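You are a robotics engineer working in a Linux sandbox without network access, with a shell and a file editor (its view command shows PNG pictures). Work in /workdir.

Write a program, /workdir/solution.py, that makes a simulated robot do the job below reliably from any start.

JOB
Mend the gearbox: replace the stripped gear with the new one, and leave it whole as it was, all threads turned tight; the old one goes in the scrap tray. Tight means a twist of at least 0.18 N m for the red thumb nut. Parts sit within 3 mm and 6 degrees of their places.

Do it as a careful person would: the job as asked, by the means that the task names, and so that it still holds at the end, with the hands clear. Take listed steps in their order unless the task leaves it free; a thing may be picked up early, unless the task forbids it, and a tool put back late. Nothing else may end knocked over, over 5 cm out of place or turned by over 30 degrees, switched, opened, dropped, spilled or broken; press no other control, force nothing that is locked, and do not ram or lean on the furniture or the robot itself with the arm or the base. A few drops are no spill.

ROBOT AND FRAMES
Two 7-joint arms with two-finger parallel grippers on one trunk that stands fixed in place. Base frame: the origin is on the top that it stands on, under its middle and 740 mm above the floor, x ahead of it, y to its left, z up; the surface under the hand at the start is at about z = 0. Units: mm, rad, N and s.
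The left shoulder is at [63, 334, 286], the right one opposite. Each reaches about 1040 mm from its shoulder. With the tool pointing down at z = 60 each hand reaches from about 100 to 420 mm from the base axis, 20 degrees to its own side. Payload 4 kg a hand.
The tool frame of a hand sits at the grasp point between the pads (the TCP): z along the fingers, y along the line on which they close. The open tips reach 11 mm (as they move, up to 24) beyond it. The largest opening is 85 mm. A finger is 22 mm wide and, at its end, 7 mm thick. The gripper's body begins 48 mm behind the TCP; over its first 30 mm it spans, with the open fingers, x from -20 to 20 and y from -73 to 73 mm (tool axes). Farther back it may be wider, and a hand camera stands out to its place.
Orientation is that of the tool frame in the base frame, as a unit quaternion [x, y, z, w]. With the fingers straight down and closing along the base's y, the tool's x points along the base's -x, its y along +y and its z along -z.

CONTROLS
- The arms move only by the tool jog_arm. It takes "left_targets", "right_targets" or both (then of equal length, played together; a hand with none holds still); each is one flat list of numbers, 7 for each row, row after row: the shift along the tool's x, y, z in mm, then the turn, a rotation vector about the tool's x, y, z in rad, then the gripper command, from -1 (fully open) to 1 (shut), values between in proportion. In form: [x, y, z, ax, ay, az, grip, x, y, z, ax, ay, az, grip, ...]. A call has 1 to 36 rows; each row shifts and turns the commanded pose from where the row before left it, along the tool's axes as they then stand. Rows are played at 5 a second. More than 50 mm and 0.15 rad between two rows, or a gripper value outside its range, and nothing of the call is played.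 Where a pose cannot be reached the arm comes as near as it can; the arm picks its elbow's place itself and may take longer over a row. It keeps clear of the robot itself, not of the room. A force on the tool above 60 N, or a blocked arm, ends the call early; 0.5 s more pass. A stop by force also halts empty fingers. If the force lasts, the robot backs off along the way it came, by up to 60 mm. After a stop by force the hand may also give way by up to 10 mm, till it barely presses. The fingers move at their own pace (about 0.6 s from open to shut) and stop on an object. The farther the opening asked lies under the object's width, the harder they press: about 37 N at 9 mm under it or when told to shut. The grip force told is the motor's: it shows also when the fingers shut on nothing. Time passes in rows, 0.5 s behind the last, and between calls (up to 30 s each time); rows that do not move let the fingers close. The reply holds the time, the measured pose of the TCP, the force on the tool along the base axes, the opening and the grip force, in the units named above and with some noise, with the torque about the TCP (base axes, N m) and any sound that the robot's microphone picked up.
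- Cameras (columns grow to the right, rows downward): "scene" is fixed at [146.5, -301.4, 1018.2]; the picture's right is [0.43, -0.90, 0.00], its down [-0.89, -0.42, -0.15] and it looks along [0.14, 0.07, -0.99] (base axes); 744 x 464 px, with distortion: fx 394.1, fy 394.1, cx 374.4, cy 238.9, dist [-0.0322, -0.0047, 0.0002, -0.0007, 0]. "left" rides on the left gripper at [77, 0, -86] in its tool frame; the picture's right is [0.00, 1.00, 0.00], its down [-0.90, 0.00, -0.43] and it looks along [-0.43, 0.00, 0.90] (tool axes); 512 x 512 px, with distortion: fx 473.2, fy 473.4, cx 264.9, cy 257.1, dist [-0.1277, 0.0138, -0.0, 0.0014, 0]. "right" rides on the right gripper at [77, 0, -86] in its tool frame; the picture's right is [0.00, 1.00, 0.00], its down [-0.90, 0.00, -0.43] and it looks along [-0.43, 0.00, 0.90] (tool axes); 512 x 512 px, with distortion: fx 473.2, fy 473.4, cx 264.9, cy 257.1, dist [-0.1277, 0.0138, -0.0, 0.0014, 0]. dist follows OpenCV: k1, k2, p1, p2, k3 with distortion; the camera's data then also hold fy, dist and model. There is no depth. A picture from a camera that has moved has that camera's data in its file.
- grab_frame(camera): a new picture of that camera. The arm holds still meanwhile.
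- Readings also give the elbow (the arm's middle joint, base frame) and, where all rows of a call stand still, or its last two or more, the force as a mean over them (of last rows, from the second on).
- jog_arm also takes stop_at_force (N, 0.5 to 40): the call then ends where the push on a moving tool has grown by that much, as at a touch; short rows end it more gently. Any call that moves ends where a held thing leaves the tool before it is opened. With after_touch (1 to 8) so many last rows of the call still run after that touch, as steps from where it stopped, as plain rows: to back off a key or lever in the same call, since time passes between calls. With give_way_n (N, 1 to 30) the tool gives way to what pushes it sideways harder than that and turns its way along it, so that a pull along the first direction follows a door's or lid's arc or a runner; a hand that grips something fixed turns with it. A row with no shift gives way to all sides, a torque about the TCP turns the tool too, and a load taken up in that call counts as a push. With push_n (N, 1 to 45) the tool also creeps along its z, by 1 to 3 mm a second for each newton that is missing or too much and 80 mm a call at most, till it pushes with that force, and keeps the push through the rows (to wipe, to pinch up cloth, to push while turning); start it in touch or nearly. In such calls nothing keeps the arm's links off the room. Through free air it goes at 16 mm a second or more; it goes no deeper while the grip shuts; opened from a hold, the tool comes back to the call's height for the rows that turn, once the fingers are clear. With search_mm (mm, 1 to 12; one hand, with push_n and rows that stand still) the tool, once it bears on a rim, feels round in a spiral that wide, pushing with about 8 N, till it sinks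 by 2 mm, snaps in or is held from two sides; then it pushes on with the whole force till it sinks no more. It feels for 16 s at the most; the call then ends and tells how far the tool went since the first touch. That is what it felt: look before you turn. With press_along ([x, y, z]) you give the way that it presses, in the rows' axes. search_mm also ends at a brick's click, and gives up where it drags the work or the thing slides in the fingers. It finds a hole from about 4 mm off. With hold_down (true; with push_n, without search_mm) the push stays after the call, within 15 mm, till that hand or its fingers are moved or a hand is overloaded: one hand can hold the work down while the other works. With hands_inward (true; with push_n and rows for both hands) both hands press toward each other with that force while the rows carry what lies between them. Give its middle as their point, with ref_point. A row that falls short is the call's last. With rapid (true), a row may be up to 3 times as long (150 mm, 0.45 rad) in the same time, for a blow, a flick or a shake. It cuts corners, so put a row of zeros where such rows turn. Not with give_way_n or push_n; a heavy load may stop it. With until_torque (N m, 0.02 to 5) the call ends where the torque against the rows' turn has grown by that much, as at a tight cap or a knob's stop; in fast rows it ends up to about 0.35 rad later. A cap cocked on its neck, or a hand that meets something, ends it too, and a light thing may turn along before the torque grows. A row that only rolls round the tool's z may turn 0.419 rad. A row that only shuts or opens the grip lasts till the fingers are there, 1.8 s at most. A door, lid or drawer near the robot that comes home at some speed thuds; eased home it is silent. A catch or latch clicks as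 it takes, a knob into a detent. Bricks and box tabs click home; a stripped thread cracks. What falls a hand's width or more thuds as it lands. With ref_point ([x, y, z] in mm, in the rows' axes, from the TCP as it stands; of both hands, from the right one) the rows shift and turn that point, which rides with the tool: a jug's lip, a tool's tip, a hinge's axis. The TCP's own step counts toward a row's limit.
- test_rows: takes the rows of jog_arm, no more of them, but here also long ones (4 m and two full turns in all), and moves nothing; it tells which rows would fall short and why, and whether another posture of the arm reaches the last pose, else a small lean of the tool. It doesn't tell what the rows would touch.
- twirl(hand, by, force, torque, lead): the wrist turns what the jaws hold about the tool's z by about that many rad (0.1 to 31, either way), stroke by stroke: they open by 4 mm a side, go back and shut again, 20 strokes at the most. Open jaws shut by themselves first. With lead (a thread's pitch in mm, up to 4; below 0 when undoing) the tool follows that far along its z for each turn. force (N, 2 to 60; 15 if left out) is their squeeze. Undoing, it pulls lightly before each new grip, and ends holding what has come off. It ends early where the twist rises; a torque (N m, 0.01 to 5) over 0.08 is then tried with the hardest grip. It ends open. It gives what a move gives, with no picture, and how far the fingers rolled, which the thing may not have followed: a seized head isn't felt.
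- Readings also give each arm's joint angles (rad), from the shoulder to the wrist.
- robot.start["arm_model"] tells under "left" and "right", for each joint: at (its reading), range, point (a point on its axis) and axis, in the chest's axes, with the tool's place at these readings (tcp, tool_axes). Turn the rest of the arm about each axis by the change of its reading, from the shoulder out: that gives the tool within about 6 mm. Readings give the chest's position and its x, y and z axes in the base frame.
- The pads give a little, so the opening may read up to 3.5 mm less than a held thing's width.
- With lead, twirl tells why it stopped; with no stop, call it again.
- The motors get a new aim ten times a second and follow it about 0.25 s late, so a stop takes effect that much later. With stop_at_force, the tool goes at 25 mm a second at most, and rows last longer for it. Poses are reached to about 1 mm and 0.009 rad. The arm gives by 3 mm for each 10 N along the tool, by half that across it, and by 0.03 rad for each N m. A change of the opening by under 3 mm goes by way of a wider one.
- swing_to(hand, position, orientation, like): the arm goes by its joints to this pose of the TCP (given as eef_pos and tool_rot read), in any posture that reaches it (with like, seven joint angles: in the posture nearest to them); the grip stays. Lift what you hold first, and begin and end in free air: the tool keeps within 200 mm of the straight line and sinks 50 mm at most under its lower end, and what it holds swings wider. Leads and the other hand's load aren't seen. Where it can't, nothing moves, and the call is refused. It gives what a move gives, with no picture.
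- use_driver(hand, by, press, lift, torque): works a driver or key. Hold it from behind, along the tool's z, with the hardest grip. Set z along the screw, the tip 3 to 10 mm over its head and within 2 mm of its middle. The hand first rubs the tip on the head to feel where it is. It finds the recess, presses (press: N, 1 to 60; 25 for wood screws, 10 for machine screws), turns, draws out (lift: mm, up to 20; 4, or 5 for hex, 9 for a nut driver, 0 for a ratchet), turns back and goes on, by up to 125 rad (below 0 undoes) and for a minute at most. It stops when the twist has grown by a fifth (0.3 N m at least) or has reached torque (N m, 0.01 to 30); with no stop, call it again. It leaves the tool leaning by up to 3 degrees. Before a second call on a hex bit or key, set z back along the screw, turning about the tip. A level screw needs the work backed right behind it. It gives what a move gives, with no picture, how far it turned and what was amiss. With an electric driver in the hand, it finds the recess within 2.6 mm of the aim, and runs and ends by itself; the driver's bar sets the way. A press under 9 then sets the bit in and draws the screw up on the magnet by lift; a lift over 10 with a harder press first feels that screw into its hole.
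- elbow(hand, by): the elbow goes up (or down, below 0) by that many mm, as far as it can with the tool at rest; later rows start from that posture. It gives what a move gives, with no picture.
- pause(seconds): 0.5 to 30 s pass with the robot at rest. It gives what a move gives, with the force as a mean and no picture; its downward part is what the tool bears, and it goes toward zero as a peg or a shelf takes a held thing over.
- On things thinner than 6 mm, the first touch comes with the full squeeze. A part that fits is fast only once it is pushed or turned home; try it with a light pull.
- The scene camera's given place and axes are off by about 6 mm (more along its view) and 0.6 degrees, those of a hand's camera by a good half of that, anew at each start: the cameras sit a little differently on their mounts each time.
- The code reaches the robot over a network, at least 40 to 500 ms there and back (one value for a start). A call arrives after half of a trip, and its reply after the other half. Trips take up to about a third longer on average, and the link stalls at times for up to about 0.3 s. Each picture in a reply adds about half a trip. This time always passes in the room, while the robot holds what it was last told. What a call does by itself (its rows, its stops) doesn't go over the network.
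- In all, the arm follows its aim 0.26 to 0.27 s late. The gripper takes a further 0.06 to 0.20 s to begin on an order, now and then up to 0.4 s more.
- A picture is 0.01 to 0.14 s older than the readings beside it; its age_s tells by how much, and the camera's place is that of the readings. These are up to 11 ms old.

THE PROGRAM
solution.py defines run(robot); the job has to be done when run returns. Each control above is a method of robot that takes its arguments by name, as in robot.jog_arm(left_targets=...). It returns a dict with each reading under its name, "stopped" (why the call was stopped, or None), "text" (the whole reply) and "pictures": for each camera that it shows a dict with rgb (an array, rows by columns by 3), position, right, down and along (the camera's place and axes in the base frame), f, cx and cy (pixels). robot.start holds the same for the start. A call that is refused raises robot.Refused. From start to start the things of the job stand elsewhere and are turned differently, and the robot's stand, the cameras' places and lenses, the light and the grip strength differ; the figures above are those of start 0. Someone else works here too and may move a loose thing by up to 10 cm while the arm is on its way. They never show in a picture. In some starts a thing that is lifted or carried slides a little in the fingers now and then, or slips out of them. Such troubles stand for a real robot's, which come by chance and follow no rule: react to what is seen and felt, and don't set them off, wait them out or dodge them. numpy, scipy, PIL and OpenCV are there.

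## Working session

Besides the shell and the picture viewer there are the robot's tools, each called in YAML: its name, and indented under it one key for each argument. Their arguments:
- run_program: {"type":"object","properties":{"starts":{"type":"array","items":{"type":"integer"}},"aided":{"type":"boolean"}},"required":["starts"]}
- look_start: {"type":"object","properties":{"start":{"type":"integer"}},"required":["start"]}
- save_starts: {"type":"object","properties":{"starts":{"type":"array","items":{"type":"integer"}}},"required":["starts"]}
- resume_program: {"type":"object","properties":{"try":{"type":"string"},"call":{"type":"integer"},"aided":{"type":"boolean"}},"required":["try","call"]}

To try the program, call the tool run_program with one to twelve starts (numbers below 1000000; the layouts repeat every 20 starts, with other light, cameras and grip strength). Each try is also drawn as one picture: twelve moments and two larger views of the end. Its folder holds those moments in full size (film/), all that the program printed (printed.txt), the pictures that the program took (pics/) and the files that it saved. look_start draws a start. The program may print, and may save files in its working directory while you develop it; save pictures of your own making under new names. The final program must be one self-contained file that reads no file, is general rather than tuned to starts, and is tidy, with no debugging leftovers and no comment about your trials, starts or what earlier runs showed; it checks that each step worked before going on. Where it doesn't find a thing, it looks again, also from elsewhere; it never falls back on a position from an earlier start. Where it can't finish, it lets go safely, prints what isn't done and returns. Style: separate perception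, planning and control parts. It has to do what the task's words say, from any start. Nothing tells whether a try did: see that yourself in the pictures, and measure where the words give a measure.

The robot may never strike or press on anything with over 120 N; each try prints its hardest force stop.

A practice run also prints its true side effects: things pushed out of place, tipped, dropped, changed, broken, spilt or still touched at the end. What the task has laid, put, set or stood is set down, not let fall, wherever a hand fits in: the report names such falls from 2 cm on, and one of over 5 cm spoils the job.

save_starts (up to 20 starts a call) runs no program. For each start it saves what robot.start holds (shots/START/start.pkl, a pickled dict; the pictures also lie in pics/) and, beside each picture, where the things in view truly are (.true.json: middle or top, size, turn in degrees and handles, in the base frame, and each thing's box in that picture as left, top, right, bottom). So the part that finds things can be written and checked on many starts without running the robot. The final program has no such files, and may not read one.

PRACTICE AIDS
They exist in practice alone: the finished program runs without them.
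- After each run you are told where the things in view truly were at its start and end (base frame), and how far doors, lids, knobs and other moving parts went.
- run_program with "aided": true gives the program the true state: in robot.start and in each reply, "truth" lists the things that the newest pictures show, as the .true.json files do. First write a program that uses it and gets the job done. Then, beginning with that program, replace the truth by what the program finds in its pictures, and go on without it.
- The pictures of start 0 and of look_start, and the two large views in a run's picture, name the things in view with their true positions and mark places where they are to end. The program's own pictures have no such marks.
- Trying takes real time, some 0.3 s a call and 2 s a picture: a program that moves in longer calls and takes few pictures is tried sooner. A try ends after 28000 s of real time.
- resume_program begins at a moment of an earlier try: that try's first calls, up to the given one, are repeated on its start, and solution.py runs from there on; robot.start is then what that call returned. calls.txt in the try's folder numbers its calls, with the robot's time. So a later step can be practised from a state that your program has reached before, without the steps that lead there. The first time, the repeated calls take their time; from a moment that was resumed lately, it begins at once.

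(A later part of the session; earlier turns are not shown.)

```bash
cd /workdir; cat src/00_model.py src/20_planning.py
```

```text
"""Mends the gearbox: takes it apart, scraps the stripped gear, and builds it up with the new one.

The file has five parts: models of the things, perception, planning, control, and the job itself.
Units are mm, rad and N. A *stance* is a pose of a hand as (x, y, z, heading, lean): the heading is
the direction of the tool's x (the camera's side), the lean a turn about the line the fingers close on.
A part's pose is a 4 x 4 matrix whose origin is the middle of its underside and whose z is its axis.
"""
from contextlib import nullcontext, suppress
from dataclasses import dataclass, field, replace
from functools import lru_cache
from itertools import chain, combinations, islice, permutations, product, tee

import cv2
import numpy as np
from scipy.ndimage import distance_transform_edt, map_coordinates
from scipy.optimize import least_squares
from scipy.spatial.transform import Rotation

TURN = 2 * np.pi
UP = np.array([0.0, 0.0, 1.0])


class Stuck(Exception):
    """The job cannot go on."""


class Retry(Exception):
    """A step went wrong in a way that looking again and starting it anew may mend."""


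# ======================================================================================================
# Geometry and models
# ======================================================================================================

def wrap(angle, period=TURN):
    return (angle + period / 2) % period - period / 2


def direction(angle):
    return np.stack([np.cos(angle), np.sin(angle)], axis=-1)


def bearing(vector):
    return np.arctan2(vector[1], vector[0])


def rigid(position=(0, 0, 0), rotvec=(0, 0, 0)):
    pose = np.eye(4)
    pose[:3, :3] = Rotation.from_rotvec(rotvec).as_matrix()
    pose[:3, 3] = position
    return pose


def upright(x, y, z=0.0, yaw=0.0):
    return rigid((x, y, z), (0, 0, yaw))


def yaw_of(pose):
    return bearing(pose[:2, 0])


def tilt_of(pose):
    return np.arccos(np.clip(pose[2, 2], -1, 1))


def stands_on_table(pose):
    return abs(pose[2, 3]) < 0.01 and tilt_of(pose) < 0.001


def carried(pose, points):
    """The points, given in the pose's own axes, in the axes that the pose is given in."""
    return np.asarray(points, float) @ pose[:3, :3].T + pose[:3, 3]


def tool_frame(stance):
    x, y, z, heading, lean = stance
    c, s, cl, sl = np.cos(heading), np.sin(heading), np.cos(lean), np.sin(lean)
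    return np.array([[c * cl, s, c * sl, x], [s * cl, -c, s * sl, y], [sl, 0, -cl, z], [0, 0, 0, 1]])


def stance_with(point_in_tool, point, heading, lean):
    """The stance that brings a point that rides with the tool to a point of the room."""
    offset = carried(tool_frame((0, 0, 0, heading, lean)), point_in_tool)
    return np.array([*(np.asarray(point) - offset), heading, lean])


def at_height(stance, z):
    return np.array([*stance[:2], z, *stance[3:]])


def raised(stance, by):
    return at_height(stance, stance[2] + by)


def between(start, end, shift, turn):
    """Stances on the straight way to end, start left out, at most shift and turn apart."""
    way = np.asarray(end) - start
    count = int(np.ceil(max(np.linalg.norm(way[:3]) / shift, np.linalg.norm(way[3:]) / turn, 1e-6)))
    return [start + way * (i + 1) / count for i in range(count)]


OPEN = 85.0
HAND_CAMERA = np.array([77.0, 0.0, -86.0])


def finger_reach(opening):
    """How far the fingertips reach beyond the TCP; they swing on links of 56.7 mm."""
    return np.sqrt(56.7 ** 2 - (opening / 2 - 5.5) ** 2) - 32


def finger_bodies(opening, margin):
    """The two fingers as the corners of convex bodies in the tool frame."""
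    tip = finger_reach(opening) + margin
    sections = [(0, 7), (8, 8), (20, 15), (45, 22), (60, 34)]
    return [np.array([(x * (11 + margin), side * (opening / 2 + y), tip - back)
                      for back, thick in sections for x in (-1, 1) for y in (-margin, thick + margin)])
            for side in (-1, 1)]


def hand_spheres(opening):
    """The hand and wrist as spheres (x, y, z, radius) in the tool frame."""
    tip, inner = finger_reach(opening), opening / 2
    spheres = [(0, y, -66, 18) for y in (-20, 0, 20)] + [(0, 0, z, 44) for z in range(-120, -330, -40)]
    spheres += [(-42, 0, -103, 22), (82, 0, -99, 21), (55, 0, -115, 12), (62, -28, -150, 20), (62, 28, -150, 20)]
    for side in (-1, 1):
        for back in range(2, 43, 5):
            for across in (2, 5 if back < 8 else 12):
                spheres += [(x, side * (inner + across), tip - back, 2) for x in (-9, -3, 3, 9)]
        for x in (-7, 7):
            spheres += [(x, side * (inner + 20), tip - 50, 10), (x, side * (inner / 2 + 39), tip - 70, 12),
                        (x, side * 57, -72, 15)]
    return np.array(spheres, float)


@dataclass
class Solid:
    """An upright prism whose plan is a rectangle (half its sides given) grown by a radius."""
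    pose: np.ndarray
    top: float
    radius: float = 0.0
    half: tuple = (0.0, 0.0)
    bottom: float = 0.0
    colour: str = None

    def corners(self):
        ways = direction((np.arange(16) + 0.5) * TURN / 16)
        plan = self.radius * ways + np.sign(ways) * self.half
        return carried(self.pose, [(*point, z) for point in plan for z in (self.bottom, self.top)])

    def flat_distance(self, points):
        local = np.abs((points[..., :2] - self.pose[:2, 3]) @ self.pose[:2, :2]) - self.half
        return np.linalg.norm(np.maximum(local, 0), axis=-1) + np.minimum(local.max(axis=-1), 0) - self.radius

    def distance(self, points):
        z = points[..., 2] - self.pose[2, 3]
        beside, over = self.flat_distance(points), np.maximum(z - self.top, self.bottom - z)
        return np.hypot(np.maximum(beside, 0), np.maximum(over, 0)) + np.minimum(np.maximum(beside, over), 0)


@dataclass(frozen=True)
class Kind:
    name: str
    colour: str
    tiers: tuple            # stacked cylinders (radius, bottom, top)
    grip_width: float
    grip_height: float      # of the fingertips over the underside
    teeth: int = 0          # of the wheel
    pinion: bool = False    # a pinion stands on the wheel, and the fingers take that

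    @property
    def radius(self):
        return max(self.tiers)[0]

    @property
    def height(self):
        return self.tiers[-1][2]

    @property
    def reach(self):
        """From its middle to its farthest edge."""
        return np.hypot(self.radius, self.height / 2)

    @property
    def reversible(self):
        return len(self.tiers) == 1

    def middle(self, pose):
        return carried(pose, (0, 0, self.height / 2))

    def rims(self, count):
        """Points on the upper and lower rim of each tier, in the part's own frame."""
        ways = direction(np.arange(count) * TURN / count)
        return np.array([(*radius * way, z) for radius, *ends in self.tiers for z in ends for way in ways])

    def solids(self, pose):
        if tilt_of(pose) > STANDING:
            top = carried(pose, self.rims(12))[:, 2].max()
            return [Solid(upright(*self.middle(pose)[:2]), top, self.reach, colour=self.colour)]
        solids = [Solid(pose, top, radius, bottom=bottom, colour=self.colour) for radius, bottom, top in self.tiers]
        if self is COVER:
            solids.append(Solid(pose @ upright(-KNOB, 0), PLATE[2], half=(PLATE[0] / 2, PLATE[1] / 2)))
        return solids

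    def spheres(self):
        """The part's outside as small spheres (x, y, z, radius) in its own frame."""
        ways = direction(np.arange(10) * TURN / 10)
        spheres = [(*(radius - 2) * way, z, 2) for radius, bottom, top in self.tiers
                   for z in (bottom + 2, top - 2) for way in ways]
        if self is COVER:
            spheres += [(x - KNOB, y, 2.5, 2.5) for x in np.linspace(-1, 1, 15) * PLATE[0] / 2
                        for y in np.linspace(-1, 1, 7) * PLATE[1] / 2]
        return np.array(spheres + [(0, 0, 2, 2)])


NUT = Kind("thumb nut", "red", ((8, 0, 4), (13, 4, 18)), 25.5, 5.0)
COVER = Kind("cover", "black", ((8, 5, 11), (11, 11, 29)), 22.0, 12.0)
LONG_SLEEVE = Kind("long sleeve", "pale", ((7.5, 0, 25.5),), 15.0, 10.0)
SHORT_SLEEVE = Kind("short sleeve", "brass", ((7.5, 0, 14.5),), 15.0, 3.0)
ORANGE_GEAR = Kind("orange gear", "orange", ((28, 0, 8.2), (13, 8.2, 24), (8, 24, 42)), 16.0, 26.0, 26)
GREEN_GEAR = Kind("green gear", "green", ((26, 0, 8.2), (14, 8.2, 20)), 27.5, 11.5, 24, True)
NEW_GEAR = Kind("new gear", "pale", ((28, 0, 8.2), (14, 8.2, 20)), 27.5, 11.5, 26, True)
OLD_GEAR = Kind("stripped gear", "brass", ((28, 0, 8.2), (14, 8.2, 20)), 27.5, 11.5, 26, True)
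VIVID = ("red", "orange", "green")      # colours that little else on the bench has
STANDING = 0.3          # a part that is tilted by less than this is taken as one that stands
PINION_TEETH = 12
PLATE, KNOB = (212.0, 92.0, 5.0), -12.3     # the cover's sheet, and how far from its middle the knob stands
TRAY = (130.0, 110.0, 35.0)
TRAY_FLOOR = 4.0

# The gearbox's frame lies on the table under the cover's middle; its x points to the single stud.
STUDS = np.array([(-92.0, -32.0), (-92.0, 32.0), (92.0, 0.0)])
STUD_TOP, NUT_SEAT, PITCH = 79.0, 72.0, 1.0
THREAD = 35.0           # the angle from a nut's seat to where it leaves the thread
NUT_TOPS = np.column_stack([STUDS, np.full(3, NUT_SEAT + NUT.height)])
MOTOR, SHAFTS, SHAFT_TOP = -69.0, (-30.6, 5.8, 44.3), 72.0
SEATS = {COVER: (KNOB, 0, 67), LONG_SLEEVE: (SHAFTS[0], 0, 41), SHORT_SLEEVE: (SHAFTS[1], 0, 52),
         ORANGE_GEAR: (SHAFTS[2], 0, 43), GREEN_GEAR: (SHAFTS[1], 0, 32),
         OLD_GEAR: (SHAFTS[0], 0, 21), NEW_GEAR: (SHAFTS[0], 0, 21)}


def housing_solids(box):
    """What stays of the gearbox when all its loose parts are off."""
    solids = [Solid(box, 20, half=(105, 50)), Solid(box @ upright(MOTOR, 0), 32, 14, bottom=20, colour="brass")]
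    steel = [Solid(box @ upright(-40, 61), 23, half=(38, 12)), Solid(box @ upright(-108, 0), 14, half=(5, 56))]
    steel += [Solid(box @ upright(x, y), 10, half=(14, 17)) for x in (-92, 88) for y in (-65, 65)]
    steel += [Solid(box @ upright(x, 0), SHAFT_TOP, 4, bottom=20) for x in SHAFTS]
    for stud in STUDS:
        steel += [Solid(box @ upright(*stud), 67, 7.5, bottom=20), Solid(box @ upright(*stud), STUD_TOP, 3, bottom=67)]
    return solids + [replace(solid, colour="pale") for solid in steel]


def tray_solids(tray):
    long, wide = TRAY[0] / 2, TRAY[1] / 2
    walls = [Solid(tray @ upright(side * x, side * y), TRAY[2], 4, half, colour="brass") for side in (-1, 1)
             for x, y, half in ((long - 4, 0, (0, wide - 4)), (0, wide - 4, (long - 4, 0)))]
    return walls + [Solid(tray, TRAY_FLOOR, half=(long, wide), colour="brass")]


@dataclass(eq=False)
class Part:
    kind: Kind
    seat: np.ndarray            # its place in the gearbox, as a pose in the room
    pose: np.ndarray = None     # where it was last known to be
    place: str = "seat"         # or "table", "tray", "hand", "astray" (fallen or perched), "lost"
    turned: float = 0.0         # how far a nut has been undone
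    setbacks: int = 0           # in moving it to its present goal
    not_at: list = field(default_factory=list)      # points where it seemed to be, but the fingers found nothing

    @property
    def name(self):
        return self.kind.name

    @property
    def on_axis(self):
        """Whether it is on its own shaft or studs, seated or not."""
        off = self.pose[:3, 3] - self.seat[:3, 3]
        return np.hypot(*off[:2]) < 4 and off[2] > -4 and tilt_of(self.pose) < STANDING


@dataclass
class Hold:
    part: Part
    pose: np.ndarray            # of the part, in the tool frame
    width: float
    lean: float                 # with which it was picked up
    seen: bool = False          # whether the camera has confirmed the pose


# ======================================================================================================
# Planning
# ======================================================================================================

LEANS = (0.0, 0.12, -0.12, 0.24, -0.24, 0.35, -0.35)
MOST_ROLL = 2.6         # of the hand from the middle of its wrist's range
TRAVEL_FLOOR = 48.0     # loose things that stand where they are not expected are lower than this
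LOW = 165.0             # a hand at this height carries any part over the gearbox
HIGH = 340.0            # a hand at this height is over everything on the table
SHELF = (185.0, 540.0)  # how far the shelf reaches out from the wall, and the height that stays under it
STEEPEST = (-0.9, 1.05)     # the leans between which a fallen part can be turned over
LEAST_ROOM = 22.0       # round a part that is set down
JAW_PLAY = 12.0         # the fingers come down round a part with so much to spare


class Arm:
    """What an arm can reach, judged by the distance from its shoulder to its wrist."""

    def __init__(self, model, chest):
        points = np.array(model["point"]) + chest
        self.upper, self.fore = np.linalg.norm(points[[3, 5]] - points[[1, 3]], axis=1)
        self.shoulder = np.array([*points[0, :2], points[1, 2]])
        self.tool = np.linalg.norm(points[5] - chest - model["tcp"])
        self.nearest, self.farthest = sorted(np.abs(self.upper + self.fore * np.exp(1j * np.array(model["range"][3]))))
        self.most_bend = model["range"][5][1]
        self.roll_sign = -np.sign(np.array(model["axis"][6]) @ np.array(model["tool_axes"][2]))

    def azimuth(self, point):
        return bearing(np.asarray(point[:2]) - self.shoulder[:2])

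    def unwound(self, point, heading, joints=None):
        """The heading, give or take whole turns, that the wrist has with these joint angles, or else
        the one nearest to the middle of its range."""
        middle = self.azimuth(point) + (0 if joints is None else self.roll_sign * joints[6])
        return middle + wrap(heading - middle)

    def polar(self, azimuth, radius, z, roll=0.0, lean=0.0):
        return np.array([*(self.shoulder[:2] + radius * direction(azimuth)), z, azimuth + roll, lean])

    def as_polar(self, stance):
        azimuth = self.azimuth(stance)
        return np.array([azimuth, np.linalg.norm(stance[:2] - self.shoulder[:2]), stance[2], stance[3] - azimuth, stance[4]])

    def wrist(self, stance):
        return carried(tool_frame(stance), (0, 0, -self.tool))

    def margin(self, stance):
        """How far the wrist is from the limits of its reach and of its bend; below 0 beyond them."""
        offset = self.wrist(stance) - self.shoulder
        distance, outward = np.linalg.norm(offset), np.hypot(*offset[:2])
        at_wrist = np.arccos(np.clip((distance ** 2 + self.fore ** 2 - self.upper ** 2) / (2 * distance * self.fore), -1, 1))
        slope, lean = np.arctan2(offset[2], outward) - at_wrist, stance[4]
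        bend = np.arccos(np.cos(slope) * np.sin(lean) * np.cos(stance[3] - bearing(offset)) - np.sin(slope) * np.cos(lean))
        return min(distance - self.nearest, self.farthest - distance, outward - 130, 200 * (self.most_bend - bend))

    def swivel(self, stance, elbow):
< truncated lines 345-430 >
...argin(raised(option.hover, 20))) > 6]
    if not options:
        return []
    gaps = bench.clearance([tool_frame(option.stance) for option in options], hand_spheres(opening), without)
    for option, gap in zip(options, gaps):
        cramped = max(0.0, 25 - min(arm.margin(option.stance), arm.margin(option.hover)))
        option.cost += (12 / (max(gap, 0) + 2) + 6 * abs(option.stance[4]) + cramped / 20
                        + 0.15 * arm.as_polar(option.stance)[3] ** 2)
    return sorted((option for option, gap in zip(options, gaps) if gap >= least), key=lambda option: option.cost)


def nearest(options, former):
    """Of options that were worked out anew, the one whose heading is nearest to that of a former one."""
    if not options:
        raise Retry("the hand has no room there")
    return min(options, key=lambda option: abs(option.stance[3] - former.stance[3]))


def grip_stance(kind, pose, heading, lean):
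    """The stance that holds an upright part by the ends of the fingers."""
    tips = kind.grip_height + 11 * abs(np.sin(lean))
    pad = min(kind.height - tips, 14) / 2
    return stance_with((0, 0, finger_reach(kind.grip_width) - pad), carried(pose, (0, 0, tips + pad)), heading, lean)


def rise_from(kind, pose):
    """How far a part is lifted from where it stands before it travels."""
    return (STUD_TOP + 14 if pose[2, 3] > 15 else TRAVEL_FLOOR + 14) - pose[2, 3] + (8 if kind in (NUT, COVER) else 0)


def grip_headings(kind, pose):
    """The pads lie on two teeth each of a pinion, and along the cover's short or long sides."""
    if kind.pinion:
        return yaw_of(pose) + (np.arange(PINION_TEETH) + 0.5) * TURN / PINION_TEETH
    if kind is COVER:
        return yaw_of(pose) + np.array([1, 3]) * TURN / 4
    return yaw_of(pose) + np.arange(16) * TURN / 16


def grips(bench, arm, part, pose, leans=LEANS):
    """The ways to hold the part when it stands at this pose."""
    kind = part.kind
    options = [Option(grip_stance(kind, pose, arm.unwound(pose[:3, 3], heading), lean), rise_from(kind, pose))
               for lean in leans for heading in grip_headings(kind, pose)]
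    return rated(bench, arm, options, kind.grip_width + JAW_PLAY, part)


def lowest_at(lean, points):
    """The height, from the TCP, of the lowest of points that ride with a hand at this lean."""
    return carried(tool_frame((0, 0, 0, 0, lean)), points)[:, 2].min()


def righting(kind, lean, tilt):
    """The lean at which to set down a fallen part, held at this lean and tilted by so much towards the
    heading, and a cost: upright if that can be reached, else on its side, else only in a better place."""
    best = np.clip(lean + tilt, *STEEPEST)
    left = abs(lean + tilt - best)
    if left < (1.2 if kind.teeth else STANDING):
        return best, 8 * left
    if abs(tilt) > 1.9 and left < np.pi / 2:
        return lean + tilt - np.copysign(np.pi / 2, tilt), 12
    return lean, 24


def side_grips(bench, arm, part):
    """The ways to hold a fallen part by its widest tier so that leaning the hand turns it towards upright."""
    kind, pose = part.kind, part.pose
    radius, bottom, top = max(kind.tiers)
    middle, fingers = carried(pose, (0, 0, (bottom + top) / 2)), np.vstack(finger_bodies(2 * radius, 0))
    headings = bearing(pose[:2, 2]) + np.arange(0, TURN, TURN / 12 if tilt_of(pose) > np.pi - STANDING else np.pi)
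    options = []
    for heading, lean in product(headings, np.arange(STEEPEST[0], STEEPEST[1] + 0.01, 0.15)):
        tilt = np.arctan2(pose[:2, 2] @ direction(heading), pose[2, 2])
        tilts = [tilt, tilt - np.copysign(np.pi if kind.reversible else TURN, tilt)]
        turn_to, cost = min((righting(kind, lean, tilt) for tilt in tilts), key=lambda way: way[1])
        ways = []
        for across, depth in product((-6, 0, 6), (4, 7, 10)):
            stance = stance_with((across, 0, finger_reach(2 * radius) - depth), middle, arm.unwound(middle, heading), lean)
            body = carried(np.linalg.inv(tool_frame(stance)) @ pose, kind.rims(12))
            drop = max(lowest_at(turn_to, body) - lowest_at(turn_to, fingers), 0)
            if stance[2] + lowest_at(lean, fingers) > 1.5 and drop < 12:
                ways.append(Option(stance, 75, cost + drop / 2 + abs(across) / 6 + abs(depth - 7) / 6, turn_to))
        options += sorted(ways, key=lambda option: option.cost)[:1]
    return rated(bench, arm, options, 2 * radius + JAW_PLAY, part)


def stance_holding(arm, hold, pose):
    """The stance that brings a held part to an upright pose."""
    heading = yaw_of(pose) - yaw_of(tool_frame((0, 0, 0, 0, hold.lean)) @ hold.pose)
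    return stance_with(hold.pose[:3, 3], pose[:3, 3], arm.unwound(pose[:3, 3], heading), hold.lean)


def meshed_seat(bench, part):
    """A part's seat; a gear's is turned so that its wheel meshes with the pinion that drives it.
    A gear's yaw is that of a tooth of its pinion and of a gap in its wheel."""
    driver = {GREEN_GEAR: NEW_GEAR, ORANGE_GEAR: GREEN_GEAR}.get(part.kind)
    if driver is None:
        return part.seat
    turned = wrap(yaw_of(bench.part(driver).pose) - yaw_of(bench.box), TURN / PINION_TEETH)
    return part.seat @ upright(0, 0, 0, -turned * PINION_TEETH / part.kind.teeth)


def placings(bench, arm, hold):
    """The ways to put a held part on its seat."""
    kind, seat = hold.part.kind, meshed_seat(bench, hold.part)
    count = 1 if kind is COVER else kind.teeth or 16
    options = [Option(stance_holding(arm, hold, seat @ upright(0, 0, 0, i * TURN / count)), rise_from(kind, seat))
               for i in range(count)]
    return rated(bench, arm, options, hold.width + JAW_PLAY, hold.part)


def jiggle(arm, hold, pose):
    """Stances that move a held part in small circles about a pose, and rock it."""
    rock = 0.14 if hold.part.kind.teeth else 0.012
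    return [stance_holding(arm, hold, pose @ upright(*0.9 * np.sin(np.pi * share) * direction(4 * TURN * share), 0,
                                                     rock * np.sin(1.5 * TURN * share)))
            for share in np.arange(1, 33) / 32]


def settings(bench, arm, hold, lean, spot):
    """The ways to bring a held part down on a spot (x, y, z) with the hand at this lean."""
    kind = hold.part.kind
    lowest = lowest_at(lean, np.vstack([carried(hold.pose, kind.rims(12)), *finger_bodies(hold.width, 0)]))
    options = []
    for roll in np.arange(-5, 6) * 0.5:
        stance = stance_with(kind.middle(hold.pose), spot, arm.azimuth(spot) + roll, lean)
        top_outward = (tool_frame(stance) @ hold.pose)[:2, 2] @ direction(arm.azimuth(spot))
        options.append(Option(at_height(stance, spot[2] - lowest), rise_from(kind, rigid(spot)), 4 * max(top_outward, 0)))
    return rated(bench, arm, options, hold.width + JAW_PLAY, hold.part)


def free_spots(bench, arms, part):
    """Points of the table with room for the part, those that are roomy and handy for the arms first."""
    spots = bench.map.cells[::3, ::3].reshape(-1, 2)
    room = bench.room_around(spots, part) - (PLATE[1] / 2 if part.kind is COVER else part.kind.radius)
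    cost = (np.linalg.norm(spots - bench.box[:2, 3], axis=1) + 3 * np.maximum(0, 65 - room) + 6 * np.maximum(0, 45 - room)
            + 2 * np.maximum(0, 150 - bench.map.room_around(spots, 100))
            + 3 * np.maximum(0, arms[0].shoulder[0] + 110 - spots[:, 0])
            + 2 * np.maximum(0, SHELF[0] + 60 - bench.map.to_wall(spots)))
    usable = room > LEAST_ROOM
    for arm in arms:
        radius = np.linalg.norm(spots - arm.shoulder[:2], axis=1)
        cost += 2 * np.maximum(0, np.abs(radius - 460) - 130) + 6 * np.maximum(0, np.abs(radius - 460) - 200)
        usable &= radius < arm.farthest
    return [np.append(spots[i], 0) for i in np.argsort(cost) if usable[i]]


def parkings(bench, arms, hold, lean, accept=None):
    """Ways for the first of the arms to set a held part down on free table, at one spot after another."""
    rim, given = carried(hold.pose, hold.part.kind.spheres()[:, :3]), []
    for spot in free_spots(bench, arms, hold.part)[:400]:
        if any(np.linalg.norm(spot - other) < 60 for other in given):
            continue
        options = settings(bench, arms[0], hold, lean, spot)
        if options and hold.part.kind is COVER:
            rims = np.array([carried(tool_frame(option.stance), rim) for option in options])
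            options = [option for option, gaps in zip(options, bench.room_around(rims, hold.part)) if gaps.min() > 30]
        if options and (accept is None or accept(rigid(spot))):
            given.append(spot)
            yield from options[:2]


def sweep(arm, *stances):
    """Close stances on the way that swings the arm round its shoulder from each stance to the next."""
    way = []
    for start, end in zip(stances, stances[1:]):
        first, last = arm.as_polar(start), arm.as_polar(end)
        length = np.hypot(np.linalg.norm((last - first)[1:3]), (last[0] - first[0]) * max(first[1], last[1]))
        count = int(max(length / 40, (abs(end[3] - start[3]) + abs(end[4] - start[4])) / 0.13)) + 1
        way += [arm.polar(*(first + (last - first) * (i + 1) / count)) for i in range(count)]
    return way


def routes(bench, arm, start, goal, spheres, ceiling, roundabout):
    """Ways from start to goal that go up, across and down, the lowest first; roundabout ones too if so told."""
    lowest = min(start[2], goal[2])
    for z in np.arange(lowest, max(start[2], goal[2], ceiling) + 25, 25):
        first, last = at_height(start, max(start[2], z)), at_height(goal, max(goal[2], z))
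        if z > lowest and min(arm.margin(first), arm.margin(last)) < 0:
            continue
        ends = bench.clearance([tool_frame(raised(end, by)) for end in (first, last) for by in (0, 60, 120)], spheres)
        need = np.clip(ends.reshape(2, 3).max(axis=1).min() - 2, 2, 11)
        if ends[::3].min() <= need:
            continue
        for stops in chain([[]], detours(arm, first, last) if roundabout else []):
            way = sweep(arm, first, *stops, last)
            if (min(arm.margin(stance) for stance in way) > min(2, arm.margin(start))
                    and bench.clearance([tool_frame(stance) for stance in way], spheres, floor=TRAVEL_FLOOR).min() > need):
                yield [first] + way + [goal]
                break


def detours(arm, first, last):
    """Lists of stops on the way from one stance to another."""
    ends = np.array([arm.as_polar(first), arm.as_polar(last)])
    ends[:, 2] = ends[:, 2].max()
    middle = ends.mean(axis=0)
    for radius in sorted(range(260, 700, 60), key=lambda radius: abs(radius - middle[1])):
        yield [arm.polar(middle[0], radius, *middle[2:])]
        yield [arm.polar(end[0], radius, *end[2:]) for end in ends]
    for azimuth, radius in product((middle[0], *ends[:, 0]), (450, 340, 560)):
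        yield [arm.polar(azimuth, radius, *end[2:]) for end in ends]
    for aside, azimuth in product((0.3, -0.3, 0.6, -0.6), ends[:, 0]):
        yield [arm.polar(azimuth + aside, *end[1:]) for end in ends]


def viewpoints(bench, arm, target, distance, rolls):
    """For each roll, a stance from which the camera looks down at the target, if the arm has one."""
    stances = []
    for roll in rolls:
        options = [Option(stance_with(HAND_CAMERA + (distance + more) * np.array([-0.33, 0, 0.944]), target,
                                      arm.azimuth(target) + roll, lean), 0, more / 30)
                   for lean in (0.0, 0.2, -0.2, 0.35, -0.35) for more in (0, 40, 80)]
        stances += [option.stance for option in rated(bench, arm, options, OPEN, least=15)[:1]]
    return stances


def lookouts(bench, arm):
    """Points spread over the table that the arm can look at from high up."""
    points = np.array([arm.polar(azimuth, radius, 0)[:3] for radius, step in ((300, 0.8), (540, -0.45), (780, 0.32))
                       for azimuth in np.arange(-1.9, 1.91, abs(step))[::int(np.sign(step))]])
    bare = bench.map.cells[bench.map.height == 0]
    return [point for point in points if (np.linalg.norm(bare - point[:2], axis=1) < 100).any()]


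def resting_stances(bench, arm, present, other, busy):
    """Stances high up that keep an arm away from the other as that works at the busy points, the best first."""
    stances = np.array([arm.polar(azimuth, radius, HIGH) for azimuth in np.arange(-20, 21) * 0.1
                        for radius in (300, 380, 460)])
    stances = stances[bench.map.to_wall(stances) > SHELF[0] + 70]
    shares = np.linspace(0, 1, 6)[:, None, None]
    own, others = (who.shoulder[:2] + shares * (np.asarray(ends)[:, :2] - who.shoulder[:2])
                   for who, ends in ((arm, stances), (other, busy)))
    gaps = np.linalg.norm(own[:, :, None] - others.reshape(-1, 2), axis=-1).min(axis=2)
    cost = np.maximum(0, 420 - gaps).sum(axis=0) + 0.2 * np.linalg.norm(stances[:, :3] - present[:3], axis=1)
    return stances[np.argsort(cost)]


def nut_stance(nut, heading, lean, turned=0.0):
    """The stance that holds a nut on its stud when it is undone by this angle."""
    height = NUT_SEAT + np.clip(turned, 0, THREAD + TURN) / TURN * PITCH
    return grip_stance(NUT, upright(*nut.seat[:2, 3], height), heading, lean)


def arc(start, end, lean):
    """Headings from start to end, start left out, a row apart; a leaning hand turns more slowly."""
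    return np.linspace(start, end, int(abs(end - start) / (0.4 if lean == 0 else 0.135)) + 2)[1:]


def turning_span(bench, arm, nut, lean):
    """The widest span of headings through which a hand at this lean can turn a nut."""
    headings = arm.azimuth(nut.seat[:3, 3]) + np.linspace(-2.2, 2.2, 23)
    stances = [nut_stance(nut, heading, lean) for heading in headings]
    free = bench.clearance([tool_frame(stance) for stance in stances], hand_spheres(NUT.grip_width + JAW_PLAY), nut) > 2
    free &= [min(arm.margin(stance), arm.margin(raised(stance, 50))) > 6 for stance in stances]
    runs = [(first, last) for first, last in combinations(range(len(headings)), 2) if free[first:last + 1].all()]
    return headings[list(max(runs, key=lambda run: run[1] - run[0], default=(11, 11)))]


def nut_lean(bench, arm, nut):
    """The lean with which a nut is best turned."""
    return max(LEANS, key=lambda lean: np.ptp(turning_span(bench, arm, nut, lean)) * (1.6 if lean == 0 else 1 - abs(lean)))


def tray_spots(tray):
    return carried(tray, [(x, y, TRAY_FLOOR) for x, y in ((0, 0), (18, 0), (-18, 0), (0, 10), (0, -10))])


def leans_for(bench, arm, part, pose):
    """The leans with which an arm can hold the part at a pose."""
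    return {option.stance[4] for option in grips(bench, arm, part, pose)}


def leans_at_goal(bench, arm, part, goal):
    if goal == "tray":
        return set().union(*(leans_for(bench, arm, part, rigid(spot)) for spot in tray_spots(bench.tray)[:3]))
    if goal == "seat":
        return {nut_lean(bench, arm, part)} if part.kind is NUT else leans_for(bench, arm, part, part.seat)
    return set(LEANS)
```

```bash
cd /workdir; sed -n 55,150p src/20_planning.py
```

```text
        bend = np.arccos(np.cos(slope) * np.sin(lean) * np.cos(stance[3] - bearing(offset)) - np.sin(slope) * np.cos(lean))
        return min(distance - self.nearest, self.farthest - distance, outward - 130, 200 * (self.most_bend - bend))

    def swivel(self, stance, elbow):
        """By how much the elbow is turned aside from its highest place."""
        along = self.wrist(stance) - self.shoulder
        aside = np.cross(UP, along)
        return np.arctan2((elbow - self.shoulder) @ aside, (elbow - self.shoulder) @ np.cross(along, aside) / np.linalg.norm(along))


class Bench:
    """The table and all that is known to stand on it."""

    FAR = 40.0      # clearances are not told apart beyond this

    def __init__(self, arms):
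        self.map = TableMap()
        self.box = self.tray = None
        self.parts, self.strays = [], []
        self.pillars = [Solid(upright(*foot), HIGH, 56) for foot in [(0, 0)] + [arm.shoulder[:2] for arm in arms]]

    def set_box(self, box):
        """Notes where the gearbox stands, with all its parts in it but the new gear."""
        self.box = box
        seats = [(NUT, (*stud, NUT_SEAT)) for stud in STUDS] + list(SEATS.items())
        self.parts = [Part(kind, box @ upright(*seat), box @ upright(*seat)) for kind, seat in seats]
        self.part(NEW_GEAR).pose, self.part(NEW_GEAR).place = None, "lost"
        self.map.leave_out(Solid(box, 0, half=(106, 82)), 24)

    def set_tray(self, tray):
        self.tray = tray
        self.map.leave_out(Solid(tray, 0, half=(TRAY[0] / 2, TRAY[1] / 2)), 24)

    def part(self, kind):
        return next(part for part in self.parts if part.kind is kind)

    def is_vacant(self, point, without):
        """Whether no other part is known to be at a point."""
        return all(solid.distance(point) > 0 for part in self.parts if part is not without and part.pose is not None
                   for solid in part.kind.solids(part.pose))

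    def solids(self, without=None):
        solids = self.pillars + self.strays
        solids += [] if self.box is None else housing_solids(self.box)
        solids += [] if self.tray is None else tray_solids(self.tray)
        for part in self.parts:
            if part is not without and part.place == "lost" and part.pose is not None:
                solids += [Solid(self.box, STUD_TOP + part.kind.height, half=(105, 50))]     # it may be perched there
            elif part is not without and part.place not in ("hand", "lost"):
                solids += part.kind.solids(part.pose)
        return solids

    def clearance(self, frames, spheres, without=None, floor=-np.inf):
        """For each frame, how near spheres that ride with it come to anything."""
        frames = np.asarray(frames)
        points = np.einsum("fij,sj->fsi", frames[:, :3, :3], spheres[:, :3]) + frames[:, None, :3, 3]
        radii = np.broadcast_to(spheres[:, 3], points.shape[:2])
        wall = self.map.to_wall(points)
        shelf = np.hypot(np.maximum(wall - SHELF[0], 0), np.maximum(SHELF[1] - points[..., 2], 0))
        gaps = np.min([self.map.distance(points), points[..., 2] - floor, wall, shelf], axis=0) - radii
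        for solid in self.solids(without):
            reach = radii + self.FAR
            near = points[..., 2] - reach < solid.pose[2, 3] + solid.top
            near &= np.abs(points[..., :2] - solid.pose[:2, 3]).max(axis=-1) < reach + solid.radius + np.hypot(*solid.half)
            gaps[near] = np.minimum(gaps[near], solid.distance(points[near]) - radii[near])
        return np.minimum(gaps.min(axis=1), self.FAR)

    def room_around(self, points, without=None):
        """How far points of the table are from the nearest thing."""
        solids = self.solids(without) + ([] if self.tray is None else [Solid(self.tray, 0, 20, (45, 35))])
        return np.min([self.map.room_around(points, 0)] + [solid.flat_distance(points) for solid in solids], axis=0)


@dataclass
class Option:
    """A stance to work at, how far the hand must be able to rise from it, and what speaks against it."""
    stance: np.ndarray
    rise: float
    cost: float = 0.0
    turn_to: float = None       # the lean at which a fallen part is to be set down

    @property
    def hover(self):
        return raised(self.stance, self.rise)


def rated(bench, arm, options, opening, without=None, least=1.0):
    """The options that the arm reaches and that leave the hand room, the best first."""
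    options = [option for option in options if abs(arm.as_polar(option.stance)[3]) <= MOST_ROLL
               and min(arm.margin(option.stance), arm.margin(raised(option.hover, 20))) > 6]
    if not options:
        return []
    gaps = bench.clearance([tool_frame(option.stance) for option in options], hand_spheres(opening), without)
    for option, gap in zip(options, gaps):
        cramped = max(0.0, 25 - min(arm.margin(option.stance), arm.margin(option.hover)))
        option.cost += (12 / (max(gap, 0) + 2) + 6 * abs(option.stance[4]) + cramped / 20
```

```bash
cd /workdir; cat src/30_control.py; sed -n 1,230p src/40_job.py
```

```text
# ======================================================================================================
# Control
# ======================================================================================================

class Hand:
    """One arm: keeps track of the pose it was told, and plays stances as rows."""

    ROWS_PER_CALL = 36
    SHIFT, TURN_STEP, ROLL_STEP = 45.0, 0.14, 0.41

    def __init__(self, robot, side):
        self.robot, self.side = robot, side
        self.arm = Arm(robot.start["arm_model"][side], robot.start["chest position"])
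        self.camera = Camera()
        self.pose = self.force = self.moment = self.width = self.joints = self.elbow = None     # as last read
        self.aim = self.stance = None                                                           # as last told
        self.opening = OPEN
        self.hold = self.stopped = None
        self._read(robot.start)
        self._take_up(0.0)
        self.from_camera = np.linalg.inv(camera_pose(robot.start["pictures"][side])) @ self.pose

    def _read(self, reply):
        def reading(name):
            return np.array(reply[f"{self.side}_{name}"], float)

        self.pose = rigid(reading("eef_pos"), Rotation.from_quat(reading("tool_rot")).as_rotvec())
        self.force, self.moment, self.width = reading("ft_force"), reading("moment"), float(reading("gripper_width"))
        self.joints, self.elbow = reading("joint angles"), reading("elbow")

    def _take_up(self, lean):
        """Goes on from the measured pose, after the arm has ended elsewhere than it was told."""
        self.aim = self.pose.copy()
        measured = np.arctan2(self.pose[2, 0], -self.pose[2, 2])
        heading = self.arm.unwound(self.pose[:2, 3], bearing(self.pose[:2, 1]) + TURN / 4, self.joints)
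        self.stance = np.array([*self.pose[:3, 3], heading, lean if abs(measured - lean) < 0.02 else measured])

    @staticmethod
    def _rows(aim, steps, long_rows=False):
        """The rows for steps (stance, opening), rounded as the robot rounds them, and the aim after each."""
        rows, aims = [], []
        for stance, opening in steps:
            step = np.linalg.inv(aim) @ tool_frame(stance)
            shift = step[:3, 3].round(1)
            turn = Rotation.from_matrix(step[:3, :3]).as_rotvec().round(3)
            if abs(turn[2]) > 0.145 and not long_rows:
                turn[:2] = shift[:2] = 0
            aim = aim @ rigid(shift, turn)
            rows += [*shift.tolist(), *turn.tolist(), round(1 - 2 * float(opening) / OPEN, 3)]
            aims.append(aim)
        return rows, aims

    def _miss(self, aim):
        """How far the hand is from an aim, where 1 is more than its give and play can account for."""
        off = np.linalg.inv(aim) @ self.pose
        return np.hypot(np.linalg.norm(off[:3, 3]) / 7, Rotation.from_matrix(off[:3, :3]).magnitude() / 0.06)

    def _play_call(self, steps, options):
        before = self.aim
        rows, aims = self._rows(before, steps)
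        try:
            reply = self.robot.jog_arm(**{f"{self.side}_targets": rows}, **options)
        except self.robot.Refused as refusal:
            raise Retry(f"a move of the {self.side} arm was refused: {refusal}") from refusal
        self._read(reply)
        self.stopped = reply["stopped"]
        last = int(np.argmin([self._miss(aim) for aim in aims])) if self.stopped else len(steps) - 1
        self.aim, self.stance, self.opening = aims[last], np.array(steps[last][0]), steps[last][1]
        if self.stopped and "row's line" in self.stopped:
            way = aims[-1][:3, 3] - before[:3, 3]
            shift = way * (way @ (self.pose[:3, 3] - self.aim[:3, 3])) / max(way @ way, 1e-9)
            self.aim, self.stance = rigid(shift) @ self.aim, self.stance + [*shift, 0, 0]
            return False
        if not self.stopped and self._miss(self.aim) > 1:
            self.settle()
        if self.stopped or self._miss(self.aim) > 1 or "push_n" in options:
            self._take_up(self.stance[4])
            return False
        return True

    def play(self, steps, **options):
        """Plays steps (stance, opening). Tells whether all were played, with no stop and none falling short."""
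        if np.abs(self.aim[:3] - tool_frame(self.stance)[:3]).max(axis=0) @ (50, 50, 50, 1) > 0.3:
            steps = [(self.stance, self.opening)] + steps
        played = all(self._play_call(steps[first:first + self.ROWS_PER_CALL], options)
                     for first in range(0, len(steps), self.ROWS_PER_CALL))
        if self.hold and self.opening == 0 and not self.holding:
            raise Retry(f"the {self.hold.part.name} is not in the fingers")
        return played

    def steps(self, path, opening=None, shift=SHIFT, start=None):
        start, stances = self.stance if start is None else start, []
        for end in path:
            on_the_spot = start[4] == end[4] == 0 and np.allclose(start[:3], end[:3], rtol=0, atol=(0.01, 0.01, 1))
            stances += between(start, end, shift, self.ROLL_STEP if on_the_spot else self.TURN_STEP)
            start = end
        return [(stance, self.opening if opening is None else opening) for stance in stances]

    def move(self, *path, shift=SHIFT, **options):
        return self.play(self.steps(path, shift=shift), **options)

    def travel(self, route, opening=None):
        """Follows a route, with a short rest before and after its level part so that no corner is cut."""
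        up = self.steps(route[:1])
        return self.play(up + self.steps([*route[:-1], route[-2], route[-1]], opening, start=route[0]))

    def feel_to(self, stance, force, step=4.0):
        """Goes to the stance unless the hand meets something first; tells whether it got there."""
        return self.move(stance, shift=step, stop_at_force=force)

    def press(self, path, force, **options):
        """Follows the stances while it pushes down with this force."""
        self.move(*path, push_n=force, press_along=(-self.aim[2, :3]).round(3).tolist(), **options)

    def pause(self):
        self._read(self.robot.pause(seconds=0.5))

    def settle(self):
        """Waits till the hand has stopped creeping."""
        for _ in range(5):
            before = self.pose
            self.pause()
            if np.linalg.norm((self.pose - before)[:3, 3]) < 0.4:
                break

    def align(self, stance):
        """Goes to a stance in free air and takes out what the arm misses it by."""
        if not self.move(stance):
            raise Retry(f"the {self.side} hand did not get in line: {self.stopped}")
        for _ in range(3):
            self.settle()
            miss = (self.pose - tool_frame(stance))[:3]
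            if np.linalg.norm(miss[:2] @ (0, 0, 25, 1)) < 0.4 and np.abs(miss[:, :3]).max() < 0.006 and abs(miss[2, 3]) < 1:
                break
            self.aim = rigid(-0.2 * miss[:, 3]) @ self.pose
            self.play([])

    def set_opening(self, opening):
        self.play([(self.stance, opening)])

    def twist(self, point):
        """The torque that the hand holds against about the vertical through a point, as a mean of two readings."""
        def reading():
            return self.moment[2] + np.cross(self.pose[:3, 3] - point, self.force)[2] / 1000

        first = reading()
        self.pause()
        return (first + reading()) / 2

    def can_follow(self, path):
        """Asks the robot whether the arm can follow the stances from where it is."""
        thinned = path[:1] + path[1:-3:len(path) // 20 + 2] + path[1:][-3:]
        stances = [stance for start, end in zip([self.stance] + thinned, thinned) for stance in between(start, end, 1000, 0.9)]
        rows, _ = self._rows(self.aim, [(stance, self.opening) for stance in stances], long_rows=True)
        try:
            return "every row is in reach" in self.robot.test_rows(**{f"{self.side}_targets": rows})["text"]
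        except self.robot.Refused:
            return False

    def lift_elbow(self):
        """Brings the elbow back up when rolling the hand has turned it aside."""
        if abs(self.arm.swivel(self.stance, self.elbow)) > 0.4:
            try:
                self._read(self.robot.elbow(hand=self.side, by=300))
            except self.robot.Refused:
                return
            self._take_up(self.stance[4])

    def look(self):
        self.settle()
        picture = self.robot.grab_frame(camera=self.side)["pictures"][self.side]
        self.pose = camera_pose(picture) @ self.from_camera
        return View(picture, self.camera, self.pose, self.width)

    def spheres(self, opening=None):
        """The hand and its load."""
        if self.hold is None:
            return hand_spheres(self.opening if opening is None else opening)
        load = self.hold.part.kind.spheres()
        return np.vstack([hand_spheres(self.hold.width), np.column_stack([carried(self.hold.pose, load[:, :3]), load[:, 3]])])

    @property
    def load_pose(self):
        return self.pose @ self.hold.pose

    @property
    def holding(self):
        return self.hold is not None and self.opening == 0 and self.width > 0.85 * self.hold.width - 2


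class Mover:
    """Takes the hands about the bench. The first hand is the one that works on the gearbox."""

    def __init__(self, robot):
        self.hands = [Hand(robot, side) for side in ("left", "right")]
        self.bench = Bench([hand.arm for hand in self.hands])

    def ways(self, hand, options, spheres):
        """Options with a route to each. A load is kept low, even if that takes it round about."""
        kinds = [(LOW, True)] * (hand.hold is not None) + [(HIGH, False), (HIGH, True)]
        for (ceiling, roundabout), some in zip(kinds, tee(options, len(kinds))):
            for option in islice(some, 6 if ceiling == LOW else 30):
                for route in islice(routes(self.bench, hand.arm, hand.stance, option.hover, spheres, ceiling, roundabout), 2):
                    yield option, route

    def try_to_go(self, hand, options, opening=OPEN):
        """Takes the hand over the first of the options that the robot confirms. Gives that one, or None."""
        opening = None if hand.hold else opening
        hand.lift_elbow()
        for option, route in self.ways(hand, options, hand.spheres(opening)):
            if hand.can_follow(route + [option.stance]):
                if hand.travel(route, opening):
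                    return option
                raise Retry(f"the {hand.side} arm was stopped on its way: {hand.stopped}")
        return None

    def go(self, hand, options, opening=OPEN):
        option = self.try_to_go(hand, options, opening)
        if option is None:
            self.rest(hand, self.bench.box[:3, 3])
            raise Retry(f"the {hand.side} hand found no way")
        return option

    def other(self, hand):
        return self.hands[hand is self.hands[0]]

    def rest(self, hand, *busy):
        """Takes a hand high up, out of the way of the other as that works at the busy points."""
        other = self.other(hand)
        stances = resting_stances(self.bench, hand.arm, hand.stance, other.arm, [other.stance[:3], *busy])
        if len(stances) and np.linalg.norm(stances[0][:3] - hand.stance[:3]) > 50:
            with suppress(Retry) if hand.hold is None else nullcontext():
                self.try_to_go(hand, (Option(stance, 0) for stance in stances))

    def make_way(self, hand, *points):
        self.rest(self.other(hand), *points)


# ======================================================================================================
# The job
# ======================================================================================================

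class Scout:
    """Takes the cameras round to find things."""

    ROLLS = (-2.2, -1.1, 0.0, 1.1, 2.2)

    def __init__(self, robot, mover):
        self.robot, self.mover = robot, mover
        self.hands, self.bench = mover.hands, mover.bench
        self.scene_camera = Camera()

    def noted(self, view):
        self.bench.map.carve(view)
        return view

    def scene(self):
        return self.noted(View(self.robot.grab_frame(camera="scene")["pictures"]["scene"], self.scene_camera))

    def panorama(self, hand):
        """Rolls the hand round, high over the table, and looks every way."""
        azimuth, radius, _, roll, _ = hand.arm.as_polar(hand.stance)
        radius, views = np.clip(radius, 330, 420), []
        for turned in np.copysign(1, roll) * np.linspace(2.5, -2.5, 6):
            hand.move(hand.arm.polar(azimuth, radius, HIGH, turned))
            views.append(self.noted(hand.look()))
        hand.move(hand.arm.polar(azimuth, radius, HIGH))
        hand.lift_elbow()
        return views

    def views_of(self, hand, target, distance, rolls):
        """Looks at a point from as many of the rolls as the arm can reach."""
        for roll in rolls:
            for stance in viewpoints(self.bench, hand.arm, target, distance, [roll]):
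                self.mover.make_way(hand, target)
                if self.mover.try_to_go(hand, [Option(stance, 0)]):
                    yield self.noted(hand.look())

    def close_views(self, point):
        """Views of a point from several sides, from as close as the hands can come."""
        views = []
        for distance, hand in product((170, 300), self.hands):
            views += self.views_of(hand, point, distance, self.ROLLS if len(views) < 3 else ())
        return views

    def roam(self, *points):
        """Views from high up: round the points first, then of all the table that a camera can see."""
        for point in points:
            yield from islice((view for hand in self.hands for view in self.views_of(hand, point, 330, (0, -2, 2))), 3)
        for hand in self.hands:
            for point in lookouts(self.bench, hand.arm):
                yield from islice(self.views_of(hand, point, 380, (0, 2.3, -2.3)), 1)
            yield self.scene()

    def look_for(self, what, finder, views, *points):
        """What the finder makes of the views, with more views taken till it finds something."""
        more = self.roam(*points)
        while (found := finder(views)) is None:
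            views.append(next(more, None))
            if views[-1] is None:
                raise Stuck(f"the {what} was not found")
        return found

    def survey(self):
        bench, hands = self.bench, self.hands
        views = [self.scene()] + self.panorama(hands[0]) + self.panorama(hands[1])
        bench.set_box(self.look_for("gearbox", find_gearbox, views))
        tops = carried(bench.box, NUT_TOPS)
        hands.sort(key=lambda hand: np.abs(np.linalg.norm(tops[:, :2] - hand.arm.shoulder[:2], axis=1) - 500).max())
        self.mover.make_way(hands[0], tops[2])
        views.append(self.scene())
        box = self.measure_gearbox(hands[0], views)
        if box is None:
            raise Retry("the gearbox could not be measured")
        bench.set_box(box)
        self.measure_gearbox(hands[1], views)
        bench.set_tray(self.look_for("scrap tray", find_tray, views))
        self.find_new_gear(views)

    def measure_gearbox(self, hand, views):
        """Looks at the nuts from many sides, which tells how the camera sits and where the gearbox is."""
        box, first = self.bench.box, hand is self.hands[0]
        close = list(self.views_of(hand, carried(box, (0, 0, 80)), 270, self.ROLLS))
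        for turn, top in enumerate(carried(box, NUT_TOPS) if first else ()):
            close += self.views_of(hand, top, 160, (1.9, 0.6, -0.6, -1.9)[::(-1) ** turn])
        views += close
        own = [view for view in views if view.camera is hand.camera]
        box = calibrate(hand.camera, close if first else own, box, box_is_exact=not first)
        for view in own:
            self.noted(view)
        return box

    def clues(self, part, views):
        """The points at which the views may show the part, each once; those amid other things come last."""
        solids, given, doubtful = self.bench.solids(part), [], []

        def fresh(points):
            for point in points:
                if all(np.linalg.norm(point - other) > 20 for other in given):
                    given.append(point)
                    yield point

        def support(point):
            return np.sum(np.linalg.norm(np.array(doubtful) - point, axis=1) < 25)

        for view in views:
            seen = sightings(view, part.kind, solids)
            doubtful += [point for point, _ in seen]
            yield from fresh(point for point, bare in seen if bare > 0.55 or part.kind.colour in VIVID)
        yield from islice(fresh(sorted(doubtful, key=support, reverse=True)), 4)

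    def find_new_gear(self, views):
        gear = self.bench.part(NEW_GEAR)
        sharpest = sorted(views, key=lambda view: (not view.camera.calibrated, view.eye[2]))
        for point in self.clues(gear, chain(sharpest, self.roam())):
            pose = locate(self.close_views(point), NEW_GEAR, point, self.bench.solids(gear))
            if pose is not None and stands_on_table(pose):
                gear.pose, gear.place = pose, "table"
                self.bench.map.leave_out(Solid(pose, 0, NEW_GEAR.radius), 20)
                return
        raise Stuck("the new gear was not found")

    def guesses(self, part):
        """Poses at which a lost part seems to be: on its own shaft if it was near that, else wherever it
        shows. Last comes its seat, where the fingers can tell what the camera can't."""
        kind, solids, last = part.kind, self.bench.solids(part), part.pose[:3, 3] * (1, 1, 0)
        if np.linalg.norm(last[:2] - part.seat[:2, 3]) < 120:
            yield find_on_axis(self.close_views(kind.middle(part.seat)), part, solids)
        for point in self.clues(part, self.roam(last, self.bench.box[:3, 3])):
            yield locate(self.close_views(point), kind, point, solids)
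        yield part.seat

    def find(self, part):
        for pose in self.guesses(part):
            if (pose is not None and self.bench.is_vacant(part.kind.middle(pose), part)
                    and all(np.linalg.norm(pose[:3, 3] - point) > 8 for point in part.not_at)):
                part.pose, part.place = pose, "table" if stands_on_table(pose) else "astray"
                return
        part.not_at.clear()
        raise Retry(f"the {part.name} was not found")

    def sight(self, hand, part, reach):
        """Measures a standing part anew; one that should be on the table or in the tray must show."""
        pose = recognise(hand.look(), part.kind, part.pose, reach, self.bench.solids(part))
        if pose is not None:
            part.pose = pose
        elif part.place in ("table", "tray"):
            part.place = "lost"
            raise Retry(f"the {part.name} is not where it was")

    def find_tray_again(self):
        self.bench.set_tray(self.look_for("scrap tray", find_tray, [], self.bench.tray[:3, 3]))


class Handler:
    """Picks parts up, sets them down and puts them in."""

    def __init__(self, mover, scout):
        self.mover, self.scout, self.bench = mover, scout, mover.bench

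    def pick_up(self, hand, part, leans):
        """Grasps a standing part, with a look from high over it and one from close by, and lifts it."""
        kind = part.kind
        option = self.mover.go(hand, grips(self.bench, hand.arm, part, part.pose, leans), kind.grip_width + JAW_PLAY)
        for reach in (14, 4) if part.place == "table" else (3,):
            self.scout.sight(hand, part, reach)
            option = nearest(grips(self.bench, hand.arm, part, part.pose, [option.stance[4]]), option)
            hand.move(at_height(option.stance, hand.stance[2]), raised(option.stance, kind.height + 15))
        on_table = part.place == "table"
        self.close_on(hand, part, option, kind.grip_width, kind.height - kind.grip_height + 6)
        seen = self.see_hold(hand) if on_table else None
        if seen is not None:
            hand.hold.pose, hand.hold.seen = seen, True
        self.lift(hand, option.hover)

    def close_on(self, hand, part, option, width, above):
        hand.align(raised(option.stance, above))
        arrived = hand.feel_to(option.stance, 5)
```

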